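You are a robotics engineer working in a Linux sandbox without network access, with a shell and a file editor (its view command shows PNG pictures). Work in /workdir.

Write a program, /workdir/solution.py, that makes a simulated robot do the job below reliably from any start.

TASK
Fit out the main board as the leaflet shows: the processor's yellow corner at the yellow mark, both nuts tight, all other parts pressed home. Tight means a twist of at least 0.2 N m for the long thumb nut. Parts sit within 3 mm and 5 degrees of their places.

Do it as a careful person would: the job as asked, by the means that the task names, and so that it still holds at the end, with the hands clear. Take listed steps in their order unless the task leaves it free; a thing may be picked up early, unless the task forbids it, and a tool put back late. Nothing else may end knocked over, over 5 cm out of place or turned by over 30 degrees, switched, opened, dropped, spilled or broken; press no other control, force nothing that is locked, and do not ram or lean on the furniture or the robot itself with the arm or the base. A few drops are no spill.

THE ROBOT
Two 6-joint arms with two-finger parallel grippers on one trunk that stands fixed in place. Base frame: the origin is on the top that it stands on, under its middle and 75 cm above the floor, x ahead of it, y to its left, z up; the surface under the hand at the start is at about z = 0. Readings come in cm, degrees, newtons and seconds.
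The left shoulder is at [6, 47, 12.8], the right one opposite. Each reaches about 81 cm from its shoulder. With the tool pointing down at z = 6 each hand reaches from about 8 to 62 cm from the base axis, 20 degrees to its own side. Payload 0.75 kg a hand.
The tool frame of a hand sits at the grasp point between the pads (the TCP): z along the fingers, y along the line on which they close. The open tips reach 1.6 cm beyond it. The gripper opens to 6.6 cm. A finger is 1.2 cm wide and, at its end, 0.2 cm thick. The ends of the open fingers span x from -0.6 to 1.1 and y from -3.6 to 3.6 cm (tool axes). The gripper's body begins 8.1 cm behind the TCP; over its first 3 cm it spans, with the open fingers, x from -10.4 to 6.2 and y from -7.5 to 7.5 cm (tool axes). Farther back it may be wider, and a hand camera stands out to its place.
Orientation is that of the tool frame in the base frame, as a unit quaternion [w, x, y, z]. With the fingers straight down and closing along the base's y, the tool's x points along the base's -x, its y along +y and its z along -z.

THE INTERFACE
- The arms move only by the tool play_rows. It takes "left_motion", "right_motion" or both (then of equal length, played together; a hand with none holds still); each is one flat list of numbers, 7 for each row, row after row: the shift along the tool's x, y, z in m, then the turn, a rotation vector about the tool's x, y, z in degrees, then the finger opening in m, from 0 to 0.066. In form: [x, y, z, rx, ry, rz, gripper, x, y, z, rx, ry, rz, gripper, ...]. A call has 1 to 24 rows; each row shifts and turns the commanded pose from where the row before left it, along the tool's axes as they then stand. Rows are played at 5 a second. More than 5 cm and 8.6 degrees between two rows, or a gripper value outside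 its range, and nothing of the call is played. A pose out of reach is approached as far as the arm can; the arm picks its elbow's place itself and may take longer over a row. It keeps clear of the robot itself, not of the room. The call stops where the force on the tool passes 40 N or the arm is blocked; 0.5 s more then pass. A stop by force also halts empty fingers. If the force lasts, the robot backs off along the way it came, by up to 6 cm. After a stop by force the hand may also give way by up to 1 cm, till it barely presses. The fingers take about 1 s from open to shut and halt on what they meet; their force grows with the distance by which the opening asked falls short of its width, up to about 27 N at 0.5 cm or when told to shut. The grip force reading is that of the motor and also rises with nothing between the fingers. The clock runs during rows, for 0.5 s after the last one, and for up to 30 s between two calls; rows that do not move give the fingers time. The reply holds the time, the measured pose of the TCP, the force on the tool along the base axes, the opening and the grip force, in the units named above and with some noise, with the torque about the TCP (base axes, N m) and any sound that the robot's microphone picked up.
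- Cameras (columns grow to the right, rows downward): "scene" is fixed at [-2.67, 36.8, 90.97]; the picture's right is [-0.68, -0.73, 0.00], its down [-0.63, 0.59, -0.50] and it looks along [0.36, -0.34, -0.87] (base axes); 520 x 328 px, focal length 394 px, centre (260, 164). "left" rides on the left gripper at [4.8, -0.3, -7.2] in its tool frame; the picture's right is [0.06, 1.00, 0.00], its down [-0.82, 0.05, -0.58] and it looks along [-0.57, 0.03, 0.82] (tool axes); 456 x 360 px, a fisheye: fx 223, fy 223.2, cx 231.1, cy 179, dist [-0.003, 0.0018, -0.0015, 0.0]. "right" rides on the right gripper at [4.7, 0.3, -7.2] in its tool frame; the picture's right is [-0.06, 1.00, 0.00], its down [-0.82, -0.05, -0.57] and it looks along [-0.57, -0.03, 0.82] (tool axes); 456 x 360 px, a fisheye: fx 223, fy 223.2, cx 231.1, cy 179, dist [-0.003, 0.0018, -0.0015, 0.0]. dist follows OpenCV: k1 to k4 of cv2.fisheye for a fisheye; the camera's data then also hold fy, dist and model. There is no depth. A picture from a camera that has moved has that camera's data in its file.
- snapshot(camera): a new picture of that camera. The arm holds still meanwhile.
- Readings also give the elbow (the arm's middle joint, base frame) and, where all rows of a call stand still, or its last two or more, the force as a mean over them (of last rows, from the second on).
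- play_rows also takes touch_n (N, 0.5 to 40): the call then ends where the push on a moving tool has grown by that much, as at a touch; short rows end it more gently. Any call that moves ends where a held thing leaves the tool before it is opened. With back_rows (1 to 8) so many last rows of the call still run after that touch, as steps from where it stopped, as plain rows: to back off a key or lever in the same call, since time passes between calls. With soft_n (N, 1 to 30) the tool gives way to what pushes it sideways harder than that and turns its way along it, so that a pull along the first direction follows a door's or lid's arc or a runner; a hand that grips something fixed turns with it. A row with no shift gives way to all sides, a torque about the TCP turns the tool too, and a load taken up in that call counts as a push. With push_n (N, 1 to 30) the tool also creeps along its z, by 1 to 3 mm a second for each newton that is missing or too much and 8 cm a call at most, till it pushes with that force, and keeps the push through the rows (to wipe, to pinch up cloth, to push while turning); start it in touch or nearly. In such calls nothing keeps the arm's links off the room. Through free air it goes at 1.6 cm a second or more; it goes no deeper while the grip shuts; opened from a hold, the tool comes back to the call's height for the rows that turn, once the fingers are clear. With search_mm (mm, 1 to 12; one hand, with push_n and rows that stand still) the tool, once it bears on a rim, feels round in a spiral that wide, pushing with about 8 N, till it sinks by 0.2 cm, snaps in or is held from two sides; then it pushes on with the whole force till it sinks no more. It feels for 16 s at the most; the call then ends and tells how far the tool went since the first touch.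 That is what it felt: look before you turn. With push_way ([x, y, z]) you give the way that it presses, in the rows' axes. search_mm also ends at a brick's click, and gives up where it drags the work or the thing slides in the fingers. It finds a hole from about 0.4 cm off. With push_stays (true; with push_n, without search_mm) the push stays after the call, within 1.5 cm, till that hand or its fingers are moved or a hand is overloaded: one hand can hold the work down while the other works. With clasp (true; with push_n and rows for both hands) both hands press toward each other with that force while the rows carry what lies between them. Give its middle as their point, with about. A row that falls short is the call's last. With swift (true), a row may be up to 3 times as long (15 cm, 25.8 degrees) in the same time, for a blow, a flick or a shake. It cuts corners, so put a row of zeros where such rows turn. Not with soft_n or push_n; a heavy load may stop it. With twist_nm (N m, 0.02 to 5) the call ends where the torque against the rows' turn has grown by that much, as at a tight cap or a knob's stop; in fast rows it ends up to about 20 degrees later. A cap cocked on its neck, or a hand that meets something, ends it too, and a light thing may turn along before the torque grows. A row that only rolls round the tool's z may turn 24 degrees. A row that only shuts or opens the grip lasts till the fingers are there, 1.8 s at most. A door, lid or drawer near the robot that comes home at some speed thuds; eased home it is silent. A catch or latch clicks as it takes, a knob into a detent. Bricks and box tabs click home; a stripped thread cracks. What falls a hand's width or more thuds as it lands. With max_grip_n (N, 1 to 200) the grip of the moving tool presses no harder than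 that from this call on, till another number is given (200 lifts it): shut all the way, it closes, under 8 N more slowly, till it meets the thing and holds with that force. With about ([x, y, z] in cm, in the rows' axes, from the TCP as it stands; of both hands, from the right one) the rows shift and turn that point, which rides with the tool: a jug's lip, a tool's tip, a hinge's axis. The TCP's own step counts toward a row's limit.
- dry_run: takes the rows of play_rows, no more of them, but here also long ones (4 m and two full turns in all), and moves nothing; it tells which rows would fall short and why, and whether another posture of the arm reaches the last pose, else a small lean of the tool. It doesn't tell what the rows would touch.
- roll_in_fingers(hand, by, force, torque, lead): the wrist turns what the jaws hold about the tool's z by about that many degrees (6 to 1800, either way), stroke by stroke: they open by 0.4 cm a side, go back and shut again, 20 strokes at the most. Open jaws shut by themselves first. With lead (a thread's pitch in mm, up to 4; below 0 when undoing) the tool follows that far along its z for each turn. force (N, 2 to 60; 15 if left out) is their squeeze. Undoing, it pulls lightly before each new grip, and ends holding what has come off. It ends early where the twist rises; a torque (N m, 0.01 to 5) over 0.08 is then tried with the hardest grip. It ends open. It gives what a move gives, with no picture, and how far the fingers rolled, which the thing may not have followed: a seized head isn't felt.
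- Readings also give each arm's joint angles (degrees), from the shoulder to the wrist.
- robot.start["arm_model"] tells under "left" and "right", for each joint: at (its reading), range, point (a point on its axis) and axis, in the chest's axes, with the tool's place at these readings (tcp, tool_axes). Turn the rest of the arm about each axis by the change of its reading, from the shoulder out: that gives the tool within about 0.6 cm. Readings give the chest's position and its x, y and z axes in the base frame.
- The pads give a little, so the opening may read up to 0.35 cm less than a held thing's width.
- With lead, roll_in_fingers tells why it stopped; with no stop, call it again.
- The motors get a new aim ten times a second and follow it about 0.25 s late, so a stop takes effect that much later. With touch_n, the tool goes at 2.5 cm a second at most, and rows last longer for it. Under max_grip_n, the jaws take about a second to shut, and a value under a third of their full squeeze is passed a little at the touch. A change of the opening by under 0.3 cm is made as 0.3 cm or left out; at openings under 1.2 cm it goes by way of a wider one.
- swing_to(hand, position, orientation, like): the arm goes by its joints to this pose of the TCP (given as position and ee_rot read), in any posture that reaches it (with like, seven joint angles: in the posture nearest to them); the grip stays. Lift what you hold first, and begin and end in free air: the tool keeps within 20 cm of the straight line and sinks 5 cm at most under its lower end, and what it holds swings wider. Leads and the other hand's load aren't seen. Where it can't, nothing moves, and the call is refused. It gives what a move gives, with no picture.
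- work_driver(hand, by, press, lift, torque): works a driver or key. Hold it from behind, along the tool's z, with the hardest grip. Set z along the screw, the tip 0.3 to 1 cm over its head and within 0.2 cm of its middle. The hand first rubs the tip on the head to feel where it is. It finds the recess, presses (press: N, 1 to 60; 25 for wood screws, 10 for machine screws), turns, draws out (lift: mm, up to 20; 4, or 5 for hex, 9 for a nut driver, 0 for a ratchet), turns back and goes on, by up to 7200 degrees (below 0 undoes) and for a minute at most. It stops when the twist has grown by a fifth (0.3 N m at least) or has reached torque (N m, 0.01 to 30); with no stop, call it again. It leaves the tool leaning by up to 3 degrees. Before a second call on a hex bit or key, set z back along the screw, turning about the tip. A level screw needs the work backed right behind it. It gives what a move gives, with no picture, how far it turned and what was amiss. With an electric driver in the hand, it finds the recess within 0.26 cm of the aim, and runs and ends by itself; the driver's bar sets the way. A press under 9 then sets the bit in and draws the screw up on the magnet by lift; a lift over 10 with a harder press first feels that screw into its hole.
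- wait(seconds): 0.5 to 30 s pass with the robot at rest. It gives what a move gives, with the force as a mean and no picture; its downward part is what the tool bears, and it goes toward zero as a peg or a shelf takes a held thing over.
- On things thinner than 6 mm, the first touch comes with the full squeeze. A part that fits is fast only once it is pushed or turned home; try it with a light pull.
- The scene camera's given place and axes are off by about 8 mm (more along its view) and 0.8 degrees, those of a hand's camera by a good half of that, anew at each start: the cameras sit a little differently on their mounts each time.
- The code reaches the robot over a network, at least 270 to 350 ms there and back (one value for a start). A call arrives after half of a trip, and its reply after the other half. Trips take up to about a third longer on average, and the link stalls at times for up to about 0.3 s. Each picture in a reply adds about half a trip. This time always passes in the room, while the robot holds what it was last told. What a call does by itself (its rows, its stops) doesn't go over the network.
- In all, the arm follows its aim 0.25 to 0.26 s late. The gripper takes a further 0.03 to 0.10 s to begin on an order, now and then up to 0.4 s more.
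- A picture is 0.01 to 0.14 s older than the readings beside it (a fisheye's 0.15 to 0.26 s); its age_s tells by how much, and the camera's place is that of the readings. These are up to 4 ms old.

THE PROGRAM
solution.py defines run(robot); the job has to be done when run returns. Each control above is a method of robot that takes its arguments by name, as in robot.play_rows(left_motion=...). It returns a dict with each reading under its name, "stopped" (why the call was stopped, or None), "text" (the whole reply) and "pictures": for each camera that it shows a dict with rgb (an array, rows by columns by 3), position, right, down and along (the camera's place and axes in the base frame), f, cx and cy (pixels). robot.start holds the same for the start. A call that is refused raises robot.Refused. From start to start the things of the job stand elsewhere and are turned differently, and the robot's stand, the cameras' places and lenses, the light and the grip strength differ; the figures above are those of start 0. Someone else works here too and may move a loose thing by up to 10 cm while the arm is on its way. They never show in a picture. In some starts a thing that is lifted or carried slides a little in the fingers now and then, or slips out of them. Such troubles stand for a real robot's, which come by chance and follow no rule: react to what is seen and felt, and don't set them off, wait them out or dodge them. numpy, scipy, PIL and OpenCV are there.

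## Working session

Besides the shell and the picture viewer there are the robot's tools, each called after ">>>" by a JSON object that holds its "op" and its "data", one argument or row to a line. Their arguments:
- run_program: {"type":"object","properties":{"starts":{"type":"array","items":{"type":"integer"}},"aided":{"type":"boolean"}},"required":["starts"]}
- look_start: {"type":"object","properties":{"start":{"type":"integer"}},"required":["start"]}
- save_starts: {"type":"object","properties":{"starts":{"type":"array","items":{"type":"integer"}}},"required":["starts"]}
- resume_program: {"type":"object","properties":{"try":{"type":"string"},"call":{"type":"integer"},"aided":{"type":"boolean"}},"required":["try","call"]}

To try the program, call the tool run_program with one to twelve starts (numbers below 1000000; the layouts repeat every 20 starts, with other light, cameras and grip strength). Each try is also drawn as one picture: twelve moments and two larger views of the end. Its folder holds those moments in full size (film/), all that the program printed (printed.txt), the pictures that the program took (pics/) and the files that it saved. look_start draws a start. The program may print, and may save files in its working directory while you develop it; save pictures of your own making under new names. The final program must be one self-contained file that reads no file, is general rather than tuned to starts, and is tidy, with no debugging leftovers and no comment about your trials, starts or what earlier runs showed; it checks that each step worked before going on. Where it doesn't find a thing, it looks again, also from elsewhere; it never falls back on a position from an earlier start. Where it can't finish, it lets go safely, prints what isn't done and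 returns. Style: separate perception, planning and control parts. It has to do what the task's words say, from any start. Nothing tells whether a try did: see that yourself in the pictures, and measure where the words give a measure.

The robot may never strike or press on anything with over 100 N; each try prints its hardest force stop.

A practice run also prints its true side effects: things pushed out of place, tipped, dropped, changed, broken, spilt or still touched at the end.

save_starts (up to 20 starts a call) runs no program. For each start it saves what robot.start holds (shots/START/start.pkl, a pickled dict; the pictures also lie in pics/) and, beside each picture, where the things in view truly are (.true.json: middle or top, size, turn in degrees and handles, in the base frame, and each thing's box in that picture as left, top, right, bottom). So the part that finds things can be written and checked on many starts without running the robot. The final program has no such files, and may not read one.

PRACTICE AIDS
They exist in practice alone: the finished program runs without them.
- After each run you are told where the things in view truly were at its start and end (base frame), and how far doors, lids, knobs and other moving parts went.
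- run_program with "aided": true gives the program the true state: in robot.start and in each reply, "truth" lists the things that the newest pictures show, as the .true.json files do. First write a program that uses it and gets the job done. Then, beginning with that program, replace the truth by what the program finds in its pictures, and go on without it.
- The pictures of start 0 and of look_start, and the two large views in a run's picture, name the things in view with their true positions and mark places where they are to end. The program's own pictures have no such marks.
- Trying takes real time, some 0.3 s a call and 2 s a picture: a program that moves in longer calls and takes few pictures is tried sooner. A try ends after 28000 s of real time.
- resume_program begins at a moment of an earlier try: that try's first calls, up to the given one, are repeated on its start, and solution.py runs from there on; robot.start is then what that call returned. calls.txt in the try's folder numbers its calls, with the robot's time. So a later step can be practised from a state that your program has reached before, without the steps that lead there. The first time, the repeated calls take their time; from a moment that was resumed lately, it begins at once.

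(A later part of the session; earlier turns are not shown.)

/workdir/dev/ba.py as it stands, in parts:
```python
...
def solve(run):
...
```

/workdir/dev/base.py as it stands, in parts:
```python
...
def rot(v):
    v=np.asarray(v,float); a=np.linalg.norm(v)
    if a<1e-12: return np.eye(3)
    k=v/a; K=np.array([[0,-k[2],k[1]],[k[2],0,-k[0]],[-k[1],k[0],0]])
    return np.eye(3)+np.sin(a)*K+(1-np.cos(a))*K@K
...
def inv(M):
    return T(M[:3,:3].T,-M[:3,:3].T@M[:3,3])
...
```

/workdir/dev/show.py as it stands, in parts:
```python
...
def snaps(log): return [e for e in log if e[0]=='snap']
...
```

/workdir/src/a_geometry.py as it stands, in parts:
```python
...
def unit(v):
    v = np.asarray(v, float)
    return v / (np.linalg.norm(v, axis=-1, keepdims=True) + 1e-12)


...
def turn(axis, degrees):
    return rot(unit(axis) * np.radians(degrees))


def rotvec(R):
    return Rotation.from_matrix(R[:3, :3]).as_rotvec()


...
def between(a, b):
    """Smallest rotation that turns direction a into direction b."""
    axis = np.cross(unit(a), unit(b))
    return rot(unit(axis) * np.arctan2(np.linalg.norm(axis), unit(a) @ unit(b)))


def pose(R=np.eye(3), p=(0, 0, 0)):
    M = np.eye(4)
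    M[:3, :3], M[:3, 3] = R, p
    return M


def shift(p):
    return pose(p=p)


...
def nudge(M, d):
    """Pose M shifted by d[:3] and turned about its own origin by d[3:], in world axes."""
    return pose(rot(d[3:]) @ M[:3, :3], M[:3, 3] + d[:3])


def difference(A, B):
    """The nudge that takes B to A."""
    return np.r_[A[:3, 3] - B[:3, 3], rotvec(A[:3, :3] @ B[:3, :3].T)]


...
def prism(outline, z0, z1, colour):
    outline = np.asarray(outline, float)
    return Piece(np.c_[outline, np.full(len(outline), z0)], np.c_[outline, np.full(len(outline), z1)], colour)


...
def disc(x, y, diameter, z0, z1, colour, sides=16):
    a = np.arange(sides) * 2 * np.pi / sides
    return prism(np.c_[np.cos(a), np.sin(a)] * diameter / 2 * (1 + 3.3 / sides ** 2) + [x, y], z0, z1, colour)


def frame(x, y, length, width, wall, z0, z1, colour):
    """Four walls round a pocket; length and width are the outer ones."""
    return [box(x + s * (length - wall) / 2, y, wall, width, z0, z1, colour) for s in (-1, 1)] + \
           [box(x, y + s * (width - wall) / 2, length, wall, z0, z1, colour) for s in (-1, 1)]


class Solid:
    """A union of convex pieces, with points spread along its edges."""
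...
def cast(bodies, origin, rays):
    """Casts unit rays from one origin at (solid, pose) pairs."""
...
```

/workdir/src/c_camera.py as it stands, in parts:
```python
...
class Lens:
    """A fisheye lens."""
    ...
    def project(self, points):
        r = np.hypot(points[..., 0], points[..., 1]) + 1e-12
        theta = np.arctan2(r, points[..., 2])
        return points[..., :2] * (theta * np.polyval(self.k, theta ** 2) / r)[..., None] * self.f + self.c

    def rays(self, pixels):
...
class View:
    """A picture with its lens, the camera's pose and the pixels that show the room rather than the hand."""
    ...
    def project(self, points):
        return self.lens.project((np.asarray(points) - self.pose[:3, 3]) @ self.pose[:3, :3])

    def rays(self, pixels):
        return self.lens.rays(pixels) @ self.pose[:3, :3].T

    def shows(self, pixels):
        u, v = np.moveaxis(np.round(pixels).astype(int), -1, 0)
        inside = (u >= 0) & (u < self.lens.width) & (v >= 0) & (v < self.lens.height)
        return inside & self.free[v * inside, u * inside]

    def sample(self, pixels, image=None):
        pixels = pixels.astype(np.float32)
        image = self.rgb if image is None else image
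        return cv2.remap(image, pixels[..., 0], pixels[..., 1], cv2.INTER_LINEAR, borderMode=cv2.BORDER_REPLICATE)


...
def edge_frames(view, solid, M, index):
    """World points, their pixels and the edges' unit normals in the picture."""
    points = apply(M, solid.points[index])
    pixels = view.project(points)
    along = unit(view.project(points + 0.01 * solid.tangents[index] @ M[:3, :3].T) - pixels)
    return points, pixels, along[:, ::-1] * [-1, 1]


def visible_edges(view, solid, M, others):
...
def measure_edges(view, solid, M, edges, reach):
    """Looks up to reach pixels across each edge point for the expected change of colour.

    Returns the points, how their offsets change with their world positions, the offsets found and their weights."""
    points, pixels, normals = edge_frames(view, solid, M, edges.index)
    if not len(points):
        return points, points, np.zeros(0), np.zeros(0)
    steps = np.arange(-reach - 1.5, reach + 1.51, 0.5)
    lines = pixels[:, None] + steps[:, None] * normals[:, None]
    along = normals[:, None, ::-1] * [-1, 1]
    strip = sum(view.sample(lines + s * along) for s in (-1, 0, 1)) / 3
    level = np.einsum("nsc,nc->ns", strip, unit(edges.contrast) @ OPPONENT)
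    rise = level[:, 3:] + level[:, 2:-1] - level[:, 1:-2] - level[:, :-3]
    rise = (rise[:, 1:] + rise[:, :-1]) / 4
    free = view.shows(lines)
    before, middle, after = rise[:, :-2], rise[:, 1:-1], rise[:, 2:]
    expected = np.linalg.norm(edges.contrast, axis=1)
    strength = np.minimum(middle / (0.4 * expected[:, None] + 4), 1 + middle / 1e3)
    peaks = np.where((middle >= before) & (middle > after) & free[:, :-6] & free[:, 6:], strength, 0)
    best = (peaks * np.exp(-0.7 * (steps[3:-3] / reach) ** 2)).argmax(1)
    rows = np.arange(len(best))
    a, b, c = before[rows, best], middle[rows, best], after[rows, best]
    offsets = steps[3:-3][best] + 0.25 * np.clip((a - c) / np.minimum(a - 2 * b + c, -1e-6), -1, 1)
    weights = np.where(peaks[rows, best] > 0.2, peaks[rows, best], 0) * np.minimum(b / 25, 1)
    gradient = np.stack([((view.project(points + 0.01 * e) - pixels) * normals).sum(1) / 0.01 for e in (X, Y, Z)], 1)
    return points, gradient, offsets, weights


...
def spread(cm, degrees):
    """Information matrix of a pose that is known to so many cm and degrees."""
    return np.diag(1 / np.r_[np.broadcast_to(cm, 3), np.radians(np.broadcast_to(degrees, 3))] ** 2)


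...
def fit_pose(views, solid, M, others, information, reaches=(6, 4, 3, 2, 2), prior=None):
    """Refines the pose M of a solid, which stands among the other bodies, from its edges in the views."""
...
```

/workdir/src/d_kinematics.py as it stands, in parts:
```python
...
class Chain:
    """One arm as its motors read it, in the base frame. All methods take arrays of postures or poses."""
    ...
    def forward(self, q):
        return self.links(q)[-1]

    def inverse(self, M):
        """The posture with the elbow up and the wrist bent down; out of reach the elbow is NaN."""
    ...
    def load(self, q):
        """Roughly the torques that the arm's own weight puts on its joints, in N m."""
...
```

View /workdir/v/a.png

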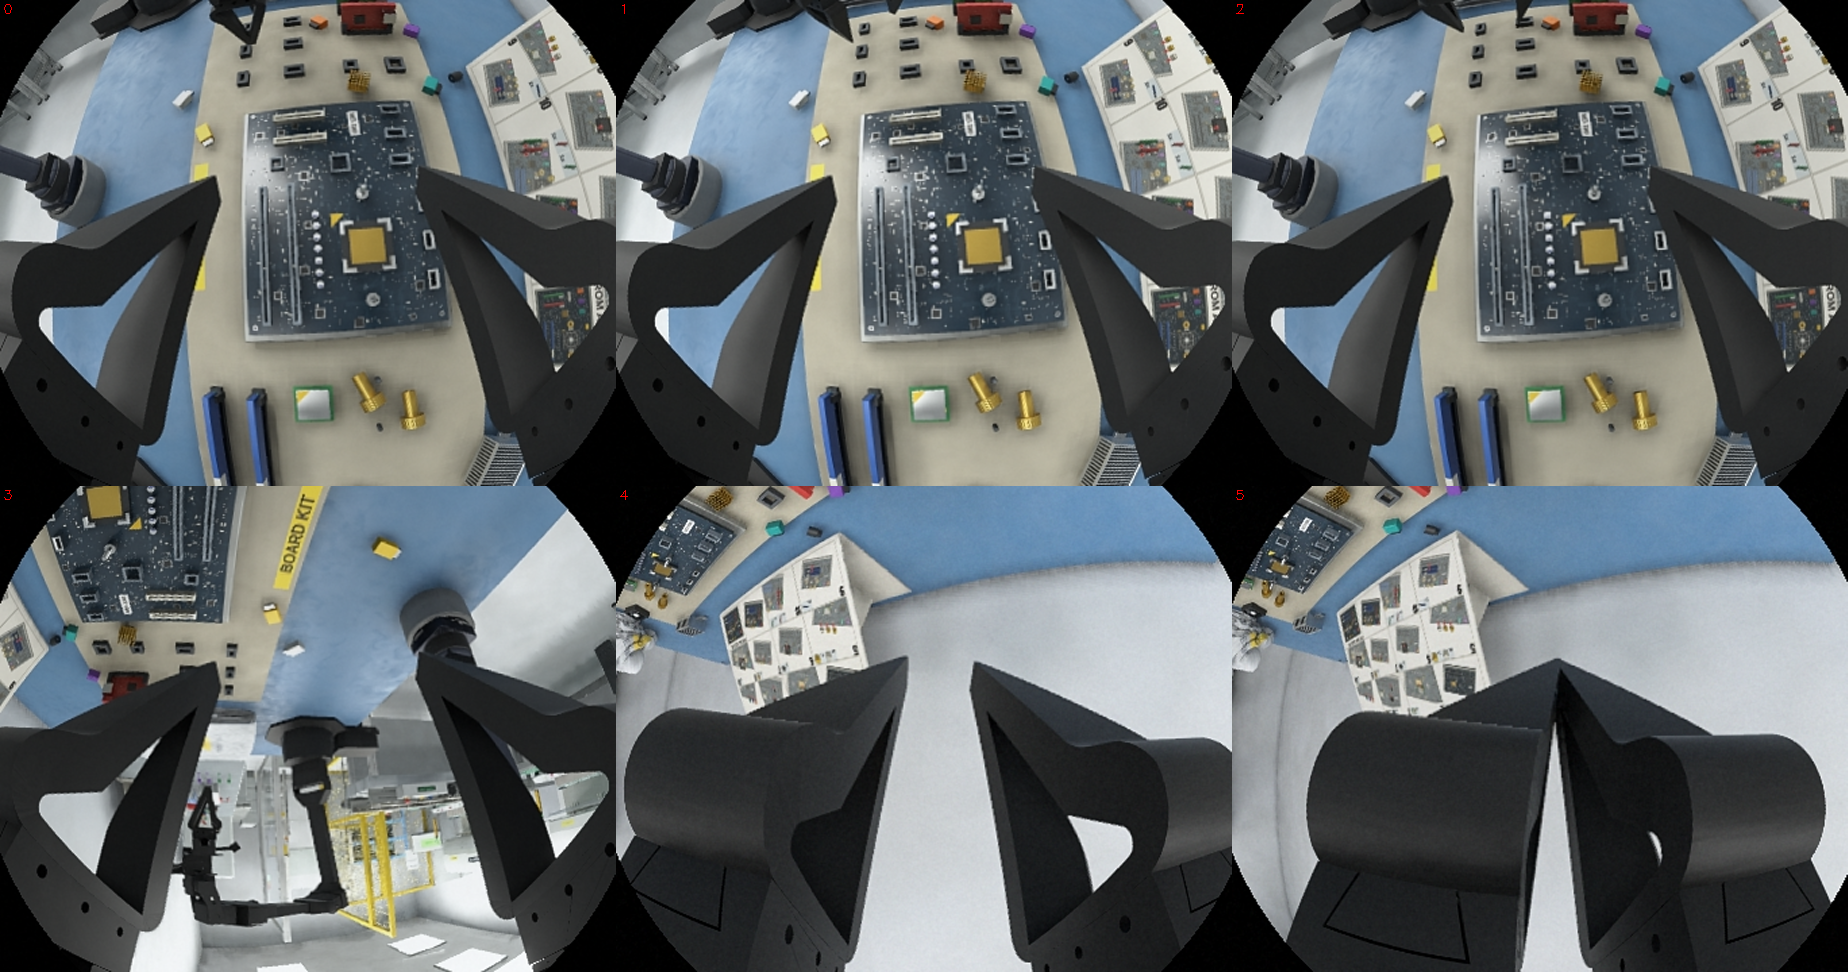

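```bash
cd /workdir && cat > src/b_models.py <<'EOF'
# ======================================================================================
# Models. The world frame is the kit's: its origin lies on the table under the middle of
# the board, x runs toward the leaflet, y toward the card slots, z up.
# ======================================================================================

MAT_TOP, BOARD_TOP = 0.8, 3.2

TABLE, MAT, LAMINATE = (100, 145, 195), (200, 194, 175), (52, 72, 94)
SLATE, STEEL, IVORY, GOLD = (115, 135, 160), (222, 225, 230), (225, 222, 205), (215, 175, 75)
GREY, BLACK, WHITE, YELLOW = (85, 87, 92), (45, 45, 48), (240, 240, 238), (240, 210, 80)


def board_pieces():
    z = BOARD_TOP
    pieces = [box(0, 0, 19.0, 24.4, z - 0.16, z, LAMINATE), box(0, 0, 20.4, 25.8, MAT_TOP, z - 0.97, (195, 198, 204))]
    for y in (10.5, 7.28, 4.06):
        pieces += frame(6.95, y, 2.76, 1.2, 0.27, z, z + 0.75, SLATE)
    for y in (-0.77, -4.48, -8.19):
        pieces += frame(8.8, y, 1.02, 1.8, 0.3, z, z + 0.77, STEEL)
    pieces += frame(0.43, 4.04, 2.0, 2.0, 0.26, z, z + 0.75, SLATE) + frame(-5.99, 4.73, 1.4, 1.4, 0.24, z, z + 0.75, SLATE)
    for y in (10.48, 7.46):
        pieces += frame(-3.48, y, 5.7, 0.83, 0.3, z, z + 0.7, IVORY)
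    for x in (-4.68, -7.48):
        pieces += frame(x, -4.49, 0.8, 13.6, 0.26, z, z + 0.7, SLATE)
    pieces += [box(2.25, -4.49, 4.86, 4.86, z, z + 0.5, (70, 70, 74)), box(2.25, -4.49, 3.2, 3.2, z, z + 0.51, GOLD)]
    for y in (0.52, -9.5):
        pieces += [disc(2.25, y, 1.2, z, z + 0.9, (190, 192, 196)), disc(2.25, y, 0.55, z, z + 2.4, (200, 200, 205))]
    pieces += [box(2.44, 9.26, 1.16, 3.26, z, z + 0.01, WHITE),
               prism([(-0.98, -1.06), (-0.98, -2.43), (0.39, -1.06)], z, z + 0.01, YELLOW)]
    for y in -1.2 - 1.1 * np.arange(7):
        pieces += [disc(-2.36, y, 0.66, z, z + 0.76, (50, 55, 70), 10), disc(-2.36, y, 0.66, z + 0.76, z + 0.78, (200, 205, 230), 10)]
    return pieces


KIT = Solid(board_pieces(), 0.3)
GROUND = [(Solid([box(0, 0, 60, 80, 0, MAT_TOP, MAT)], 100), np.eye(4))]
EOF
cat > src/e_calibration.py <<'EOF'
# ======================================================================================
# Perception: where the hands and their cameras truly are
# ======================================================================================

SIDES = ("left", "right")


class Calibration:
    """Maps motor readings to true poses in the kit's frame, and learns that map from pictures.

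    Its numbers are the base's place, then for each arm the joints' offsets, their give under load and
    the error of the camera's mount."""

    ARM = np.r_[np.radians([1.0, 0.8, 0.8, 2, 2, 2]), np.radians([0.001, 0.06, 0.12, 0.5, 0.5, 0.01]),
                [0.4] * 3, np.radians([0.5] * 3)]
    SIGMA = np.r_[3, 3, 0.1, np.radians([0.05, 0.05, 3]), ARM, ARM]
    UNMODELLED = np.linalg.inv(spread(0.04, 0.12))

    def __init__(self, chains, mounts):
        self.chains, self.mounts = chains, mounts
        self.stand = np.eye(4)
        self.x = np.zeros(len(self.SIGMA))
        self.covariance = np.diag(self.SIGMA ** 2)
        self.records = []

    def _terms(self, side, x):
        x = self.x if x is None else x
        own = x[6:].reshape(2, -1)[SIDES.index(side)]
        return nudge(self.stand, x[:6]), own[:6], own[6:12], own[12:]

    def base(self):
        return self._terms(SIDES[0], None)[0]

    def tool(self, side, q, x=None):
        base, offsets, give, _ = self._terms(side, x)
        chain = self.chains[side]
        return base @ chain.forward(q + offsets + give * chain.load(q))

    def mount(self, side, x=None):
        return nudge(self.mounts[side], self._terms(side, x)[3])

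    def camera(self, side, q, x=None):
        return self.tool(side, q, x) @ self.mount(side, x)

    def posture(self, side, M):
        """The readings at which the tool truly is at M."""
        base, offsets, give, _ = self._terms(side, None)
        chain = self.chains[side]
        q = chain.inverse(inv(base) @ M) - offsets
        return q - give * chain.load(q)

    def _slopes(self, predict):
        """Poses predicted from the present numbers, and how they change with each number."""
        now = predict(self.x)
        slopes = np.zeros(now.shape[:-2] + (6, len(self.x)))
        for k, step in enumerate(np.diag(self.SIGMA) * 1e-3):
            moved = predict(self.x + step)
            W = moved[..., :3, :3] @ np.swapaxes(now[..., :3, :3], -1, -2)
            slopes[..., :3, k] = (moved[..., :3, 3] - now[..., :3, 3]) / step[k]
            slopes[..., 3:, k] = W[..., [2, 0, 1], [1, 2, 0]] / step[k]
        return now, slopes

    def doubt(self, side, q):
        """Covariance of the camera's predicted pose."""
        J = self._slopes(lambda x: self.camera(side, q, x))[1]
        return J @ self.covariance @ J.T + self.UNMODELLED

    def learn(self, side, q, M, information):
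        """Takes in a camera pose seen at readings q, or with q None a camera's pose on its tool."""
        floor = self.UNMODELLED if q is not None else np.linalg.inv(spread(0.02, 0.1))
        self.records.append((side, q, M, np.linalg.solve(np.eye(6) + information @ floor, information)))
        groups = [[r for r in self.records if r[0] == s and (r[1] is None) == fixed] for s in SIDES for fixed in (0, 1)]
        groups = [g for g in groups if g]

        def predict(x):
            return np.concatenate([np.tile(self.mount(g[0][0], x), (len(g), 1, 1)) if g[0][1] is None
                                   else self.camera(g[0][0], np.array([r[1] for r in g]), x) for g in groups])

        for _ in range(2):
            H, b = np.diag(self.SIGMA ** -2), -self.x / self.SIGMA ** 2
            for (_, _, seen, W), predicted, J in zip(sum(groups, []), *self._slopes(predict)):
                error = difference(seen, predicted)
                if seen is not M:
                    W = W / (1 + error @ W @ error / 15)
                H, b = H + J.T @ W @ J, b + J.T @ W @ error
            self.covariance = np.linalg.inv(H)
            self.x = self.x + self.covariance @ b


def plan_view(view, centre, half, cell, height):
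    """The picture as seen from above on a level plane, and where it is valid; rows run along x."""
    ticks = np.arange(-half, half + cell / 2, cell)
    points = np.dstack(np.meshgrid(ticks + centre[0], ticks + centre[1], [height], indexing="ij"))
    pixels = view.project(points)
    return view.sample(pixels), view.shows(pixels), points


def find_kit(view):
    """Rough pose of the kit in the frame of the view's pose, by matching the board's look from above."""
    cell = 0.4
    image, valid, points = plan_view(view, view.pose[:2, 3], 44, cell, BOARD_TOP)
    red = np.log(image[..., 0] + 20)
    valid = valid.astype(np.float32)
    local = cv2.GaussianBlur(red * valid, (0, 0), 12) / (cv2.GaussianBlur(valid, (0, 0), 12) + 1e-3)
    red = np.clip(red - local, -0.5, 0.5) * valid
    ticks = np.arange(-45, 46) * cell
    eye = np.array([0, 0, 500.0])
    floor = np.dstack(np.meshgrid(ticks, ticks, [BOARD_TOP], indexing="ij")).reshape(-1, 3)
    look = np.log(cast([(KIT, np.eye(4))] + GROUND, eye, unit(floor - eye)).colour[:, 0] + 20).reshape(91, 91)
    near = ((np.abs(floor[:, 0]) < 12) & (np.abs(floor[:, 1]) < 15)).reshape(91, 91)
    look = ((look - cv2.GaussianBlur(look, (0, 0), 12)) * near).astype(np.float32)
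    found = []
    for yaw in range(0, 360, 3):
        turned = cv2.warpAffine(look, cv2.getRotationMatrix2D((45, 45), yaw, 1), (91, 91))
        _, score, _, (j, i) = cv2.minMaxLoc(cv2.matchTemplate(red, turned, cv2.TM_CCORR))
        found.append((score, yaw, points[i + 45, j + 45] * [1, 1, 0]))
    _, yaw, place = max(found, key=lambda f: f[0])
    return [pose(turn(Z, yaw + flip), place) for flip in (0, 180)]


def best_shifts(view, solid, M, edges, radius, count):
    """The shifts in the picture, up to radius pixels, at which the model's edges match best."""
    keep = np.linspace(0, len(edges.index) - 1, min(len(edges.index), 500)).astype(int)
    _, pixels, normals = edge_frames(view, solid, M, edges.index[keep])
    stride = max(1.0, radius / 12)
    smooth = cv2.GaussianBlur(view.rgb, (0, 0), 0.8 * stride)
    shifts = np.dstack(np.meshgrid(*[np.arange(-12, 13) * stride] * 2)).reshape(-1, 2)
    shifts = shifts[np.linalg.norm(shifts, axis=1) <= radius]
    places = pixels[:, None] + shifts
    change = view.sample(places + stride * normals[:, None], smooth) - view.sample(places - stride * normals[:, None], smooth)
    rise = np.einsum("nsc,nc->ns", change, unit(edges.contrast[keep]) @ OPPONENT)
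    score = (np.tanh(rise / (0.5 * np.linalg.norm(edges.contrast[keep], axis=1))[:, None]) * view.shows(places)).sum(0)
    best = []
    for _ in range(count):
        best.append(shifts[score.argmax()])
        score[np.linalg.norm(shifts - best[-1], axis=1) < 3 * stride] = -1e9
    return best


def locate_camera(view, covariance, others):
    """Fits the camera's pose to the kit's edges, starting from the view's pose and its covariance."""
    guess, eye = view.pose, np.eye(4)
    lever = np.eye(6)
    lever[:3, 3:] = np.cross(guess[:3, 3], np.eye(3)).T
    information = np.linalg.inv(lever @ covariance @ lever.T)
    blur = view.lens.f[0] * np.sqrt(np.trace(covariance[:3, :3]) / guess[2, 3] ** 2 + np.trace(covariance[3:, 3:]))
    starts, reaches = [eye], (4, 2.5, 2)
    if blur > 5:
        edges = visible_edges(view, KIT, eye, others)
        if len(edges.index) < 50:
            return None
        middle = view.project(KIT.points[edges.index].mean(0))
        starts = [shift(guess[:3, 3]) @ pose(between(view.rays(middle), view.rays(middle + s))) @ shift(-guess[:3, 3])
                  for s in best_shifts(view, KIT, eye, edges, min(2.5 * blur, 45), 2)]
        reaches = (14, 10, 10, 7, 7, 5, 4, 3, 2, 2) if blur > 12 else (7, 5, 4, 3, 2, 2)
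    best = None
    for start in starts:
        fit = fit_pose([view], KIT, start, others, information, reaches, prior=eye)
        if best is None or fit.support > best.support:
            best = fit
        if best.support > 0.6:
            break
    back = np.linalg.inv(lever)
    return Fit(inv(best.pose) @ guess, lever.T @ best.information @ lever, best.support, best.count)
EOF
cat > dev/cal.py <<'EOF'
from eng import *
from ba import fmask
def campose(p): return pose(Rotation.from_matrix(np.c_[p['right'],p['down'],p['along']]).as_matrix(),p['position'])
MOUNT={'left':pose(rot(np.radians([-28.05,-26.4,83.63])),[4.76,-0.28,-7.17]),'right':pose(rot(np.radians([-26.85,-28.52,90.26])),[4.74,0.28,-7.28])}
def calibrate(run,verbose=True):
    S=snaps(load(run)); st=pickle.load(open(f'/workdir/shots/{int(run.split("start")[1])%20}/start.pkl','rb'))
    chains={s:Chain(st['arm_model'][s],np.array(st['chest position'])) for s in SIDES}; C=Calibration(chains,MOUNT); lens=Lens(S[0][3])
    masks={}
    for s in SIDES:
        g=np.array([e[3]['rgb'].max(2) for e in S if e[1]==s and e[4]['width']>6]); m=(np.percentile(g,85,axis=0)>130).astype(np.uint8)
        masks[s]=cv2.erode(cv2.morphologyEx(m,cv2.MORPH_CLOSE,np.ones((5,5))),np.ones((5,5)))>0
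    V=[]; first=True
    for e in S:
        s=e[1]; q=chains[s].inverse(campose(e[3])@inv(MOUNT[s])); t=time.time()
        v=View(e[3]['rgb'].astype(np.float32),lens,C.camera(s,q),masks[s]); v.q=q; v.side=s; v.tag=e[2]; v.e=e; v.fit=None; V.append(v)
        if e[2] in('finger','other','stand','grip','leaf'): continue
        if first:
            best=None
            for K in find_kit(v):
                C.stand=inv(K); v.pose=C.camera(s,q); f=locate_camera(v,C.doubt(s,q),GROUND)
                if f and (best is None or f.support>best[0].support): best=f,C.stand
            f,C.stand=best; v.pose=C.camera(s,q); first=False
        else: f=locate_camera(v,C.doubt(s,q),GROUND)
        if f is None: continue
        d=difference(f.pose,v.pose); ok=f.support>0.45 and f.count>150
        if verbose: print(s[0],e[2][:8],f.count,round(f.support,2),d[:3].round(2),np.degrees(d[3:]).round(2),round(time.time()-t,2),'' if ok else 'REJ')
        if ok: C.learn(s,q,f.pose,f.information); v.fit=f
    for v in V:
        v.model=v.pose=C.camera(v.side,v.q)
        if v.fit:
            W=np.linalg.inv(C.doubt(v.side,v.q)); v.pose=nudge(v.pose,np.linalg.solve(W+v.fit.information,v.fit.information@difference(v.fit.pose,v.pose)))
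    return C,V
if __name__=='__main__':
    for run in sys.argv[1:]:
        C,V=calibrate(run,run==sys.argv[1]); print(run,'base',C.base()[:3,3],np.degrees(rotvec(C.base())),sum(v.fit is not None for v in V),len(V))
        for y in C.x[6:].reshape(2,-1): print('  off',np.degrees(y[:6]),'give',np.degrees(y[6:12]),'cam',y[12:15],np.degrees(y[15:]))
        d=np.array([difference(v.pose,v.model) for v in V if v.fit]); print('  rms',np.sqrt((d[:,:3]**2).mean(0)),np.degrees(np.sqrt((d[:,3:]**2).mean(0))))
        pickle.dump((C.x,C.stand,[(v.pose,v.model,v.q,v.free) for v in V]),open(f'/workdir/runs/{run}/cal.pkl','wb'))
def cached(run):
    x,stand,L=pickle.load(open(f'/workdir/runs/{run}/cal.pkl','rb')); S=snaps(load(run)); lens=Lens(S[0][3]); st=pickle.load(open(f'/workdir/shots/{int(run.split("start")[1])%20}/start.pkl','rb'))
    C=Calibration({s:Chain(st['arm_model'][s],np.array(st['chest position'])) for s in SIDES},MOUNT); C.x,C.stand=x,stand; V=[]
    for e,(M,Mm,q,fr) in zip(S,L):
        v=View(e[3]['rgb'].astype(np.float32),lens,M,fr); v.q=q; v.side=e[1]; v.tag=e[2]; v.e=e; v.run=run; V.append(v)
    return C,V
EOF
cd dev && time python3 cal.py 005_start14 005_start4 005_start0 2>&1 | awk 'NR<=26 || /base|off|rms|Error|line/'
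```

```text
l board 1799 0.73 [ 0.72 -0.05 -0.1 ] [ 0.89  0.58 -2.18] 0.27 
l board 2176 0.67 [ 0.23 -0.02  0.18] [1.05 0.01 0.78] 0.06 
l board 1925 0.65 [-0.74  0.44 -0.02] [-0.14 -0.3   0.19] 0.06 
l board 1443 0.72 [ 0.05 -0.01  0.01] [-0.03 -0.01 -0.06] 0.02 
l over 1179 0.71 [-0.03  0.07  0.07] [-0.    0.1   0.03] 0.02 
l over 1046 0.75 [-0.    0.08  0.03] [-0.01  0.05  0.08] 0.02 
l over 1003 0.56 [ 0.06 -0.03 -0.06] [ 0.02  0.05 -0.03] 0.02 
l over 2331 0.66 [-0.01 -0.02 -0.03] [0.04 0.17 0.07] 0.03 
l orange f 1474 0.49 [ 0.06 -0.07 -0.04] [ 0.07  0.03 -0.12] 0.02 
l orange f 1024 0.39 [-0.01 -0.07  0.08] [ 0.08 -0.07 -0.14] 0.02 REJ
l orange f 725 0.44 [-0.02 -0.   -0.03] [ 0.15  0.11 -0.04] 0.02 REJ
l orange f 17 0.43 [-0.01 -0.02  0.02] [-0.06  0.09  0.03] 0.01 REJ
l chipset  500 0.56 [-0.    0.08 -0.01] [-0.03  0.14  0.08] 0.02 
l chipset  2001 0.42 [ 0.04 -0.2   0.01] [ 0.26  0.13 -0.03] 0.03 REJ
l chipset  700 0.43 [ 0.02  0.   -0.  ] [0.01 0.02 0.07] 0.02 REJ
l chipset  289 0.58 [-0.02  0.01  0.04] [ 0.    0.02 -0.02] 0.02 
l green ne 0 0.0 [0. 0. 0.] [0. 0. 0.] 0.01 REJ
l green ne 28 0.45 [-0.01 -0.01  0.03] [-0.07 -0.02 -0.07] 0.01 REJ
l green ne 0 0.0 [0. 0. 0.] [0. 0. 0.] 0.01 REJ
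l green ne 809 0.49 [ 0.02 -0.03 -0.05] [ 0.25 -0.02  0.03] 0.02 
l red soun 33 0.65 [-0.   -0.01  0.02] [-0.06  0.04  0.03] 0.01 REJ
l red soun 69 0.49 [-0.01 -0.06  0.03] [-0.14 -0.01 -0.08] 0.02 REJ
l red soun 635 0.44 [-0.   -0.03 -0.03] [ 0.18 -0.13 -0.08] 0.02 REJ
l red soun 958 0.46 [ 0.01 -0.1   0.06] [ 0.23 -0.1   0.02] 0.02 
l teal fla 1751 0.43 [ 0.02  0.02 -0.07] [-0.03 -0.   -0.03] 0.03 REJ
l teal fla 21 0.3 [-0.04  0.01 -0.01] [0.02 0.06 0.02] 0.01 REJ
005_start14 base [-37.16   6.87  -0.14] [ 0.07  0.1  -0.03] 38 87
  off [ 0.24 -0.29 -0.03 -0.01  2.1   1.46] give [ 0.    0.02 -0.05 -0.31 -0.14 -0.  ] cam [-0.52 -0.26  0.16] [-0.06 -0.    0.13]
  off [-1.1  -0.46  0.    3.34  1.38  0.22] give [ 0.    0.04 -0.06 -0.26 -0.34 -0.  ] cam [-0.45 -0.23 -0.23] [-0.17 -0.25  0.04]
  rms [0.04 0.03 0.02] [0.06 0.06 0.06]
005_start4 base [-37.55   1.61   0.08] [ 0.02 -0.13  0.57] 47 94
  off [-2.18  0.41 -0.17  4.93 -1.86  2.17] give [-0.    0.02 -0.01 -0.13 -0.18 -0.  ] cam [-0.45 -0.39 -0.02] [0.19 0.23 0.19]
  off [-0.64  0.31 -0.26  1.16  0.63 -6.89] give [-0.   -0.01  0.03 -0.25 -0.17  0.  ] cam [-0.   -0.12 -0.35] [-0.4  -0.14 -0.41]
  rms [0.03 0.03 0.03] [0.06 0.08 0.08]
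005_start0 base [-36.88  -3.04   0.16] [ 0.08 -0.07  0.07] 42 95
  off [-1.2   0.15  0.35  3.06  0.87  2.63] give [ 0.    0.01  0.   -0.33 -0.49 -0.  ] cam [ 0.67  0.06 -0.23] [-0.28  0.3   0.15]
  off [ 0.59  0.37  0.1  -1.3   1.37 -0.6 ] give [ 0.   -0.01 -0.09 -0.21 -0.05 -0.  ] cam [-0.29 -0.15  0.28] [-0.42 -0.46 -0.02]
  rms [0.03 0.03 0.03] [0.08 0.08 0.07]
real	0m14.614s
user	0m14.153s
sys	0m0.448s
```

```bash
cd /workdir; ls -la . src dev runs v | head -120; wc -l src/* dev/*
```

```text
.:
total 44
drwxr-xr-x  9 agent agent 4096 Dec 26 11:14 .
drwxr-xr-x 22 root  root  4096 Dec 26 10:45 ..
drwxr-xr-x  3 agent agent 4096 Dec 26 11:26 dev
drwxr-xr-x  2 agent agent 4096 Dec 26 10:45 pics
drwxr-xr-x 13 agent agent 4096 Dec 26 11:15 runs
drwxr-xr-x 22 agent agent 4096 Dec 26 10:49 shots
-rw-r--r--  1 agent agent 4096 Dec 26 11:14 solution.py
drwxr-xr-x  2 agent agent 4096 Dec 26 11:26 src
drwxr-xr-x  3 agent agent 4096 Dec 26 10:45 start0
drwxr-xr-x  2 agent agent 4096 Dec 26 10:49 v

dev:
total 56
drwxr-xr-x 3 agent agent 4096 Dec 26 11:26 .
drwxr-xr-x 9 agent agent 4096 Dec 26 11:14 ..
drwxr-xr-x 2 agent agent 4096 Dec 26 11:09 __pycache__
-rw-r--r-- 1 agent agent 4186 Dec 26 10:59 ba.py
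-rw-r--r-- 1 agent agent 5824 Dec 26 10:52 base.py
-rw-r--r-- 1 agent agent 1937 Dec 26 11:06 boardP.pkl
-rw-r--r-- 1 agent agent 2848 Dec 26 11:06 boardfit.py
-rw-r--r-- 1 agent agent 3223 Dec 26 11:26 cal.py
-rw-r--r-- 1 agent agent 2829 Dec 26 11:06 eng.py
-rw-r--r-- 1 agent agent 2499 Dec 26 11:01 kfit.py
-rw-r--r-- 1 agent agent 1785 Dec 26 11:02 kfit2.py
-rw-r--r-- 1 agent agent 1302 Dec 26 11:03 show.py

runs:
total 52
drwxr-xr-x 13 agent agent 4096 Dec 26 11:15 .
drwxr-xr-x  9 agent agent 4096 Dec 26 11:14 ..
drwxr-xr-x  4 agent agent 4096 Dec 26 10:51 002_start0
drwxr-xr-x  4 agent agent 4096 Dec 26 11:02 003_start0
drwxr-xr-x  4 agent agent 4096 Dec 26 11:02 003_start1
drwxr-xr-x  4 agent agent 4096 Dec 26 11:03 003_start2
drwxr-xr-x  4 agent agent 4096 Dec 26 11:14 004_start10
drwxr-xr-x  4 agent agent 4096 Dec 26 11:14 004_start12
drwxr-xr-x  4 agent agent 4096 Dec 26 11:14 004_start14
drwxr-xr-x  4 agent agent 4096 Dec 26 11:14 004_start4
drwxr-xr-x  4 agent agent 4096 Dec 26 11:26 005_start0
drwxr-xr-x  4 agent agent 4096 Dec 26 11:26 005_start14
drwxr-xr-x  4 agent agent 4096 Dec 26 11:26 005_start4

src:
total 44
drwxr-xr-x 2 agent agent 4096 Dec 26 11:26 .
drwxr-xr-x 9 agent agent 4096 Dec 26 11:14 ..
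-rw-r--r-- 1 agent agent 7029 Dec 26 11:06 a_geometry.py
-rw-r--r-- 1 agent agent 2030 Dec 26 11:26 b_models.py
-rw-r--r-- 1 agent agent 7721 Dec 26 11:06 c_camera.py
-rw-r--r-- 1 agent agent 4246 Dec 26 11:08 d_kinematics.py
-rw-r--r-- 1 agent agent 8166 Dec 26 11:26 e_calibration.py

v:
total 10092
drwxr-xr-x 2 agent agent    4096 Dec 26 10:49 .
drwxr-xr-x 9 agent agent    4096 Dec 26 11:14 ..
-rw-r--r-- 1 agent agent 2563236 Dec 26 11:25 a.png
-rw-r--r-- 1 agent agent 1219858 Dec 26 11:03 b.png
-rw-r--r-- 1 agent agent 1187998 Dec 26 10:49 c.png
-rw-r--r-- 1 agent agent 3176874 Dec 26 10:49 m0.png
-rw-r--r-- 1 agent agent 2168556 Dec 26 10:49 m1.png
    182 src/a_geometry.py
     36 src/b_models.py
    162 src/c_camera.py
     81 src/d_kinematics.py
    164 src/e_calibration.py
      0 dev/__pycache__
     70 dev/ba.py
    106 dev/base.py
     78 dev/boardP.pkl
     41 dev/boardfit.py
     44 dev/cal.py
     42 dev/eng.py
     39 dev/kfit.py
     26 dev/kfit2.py
     20 dev/show.py
   1091 totalwc: dev/__pycache__: Is a directory
```

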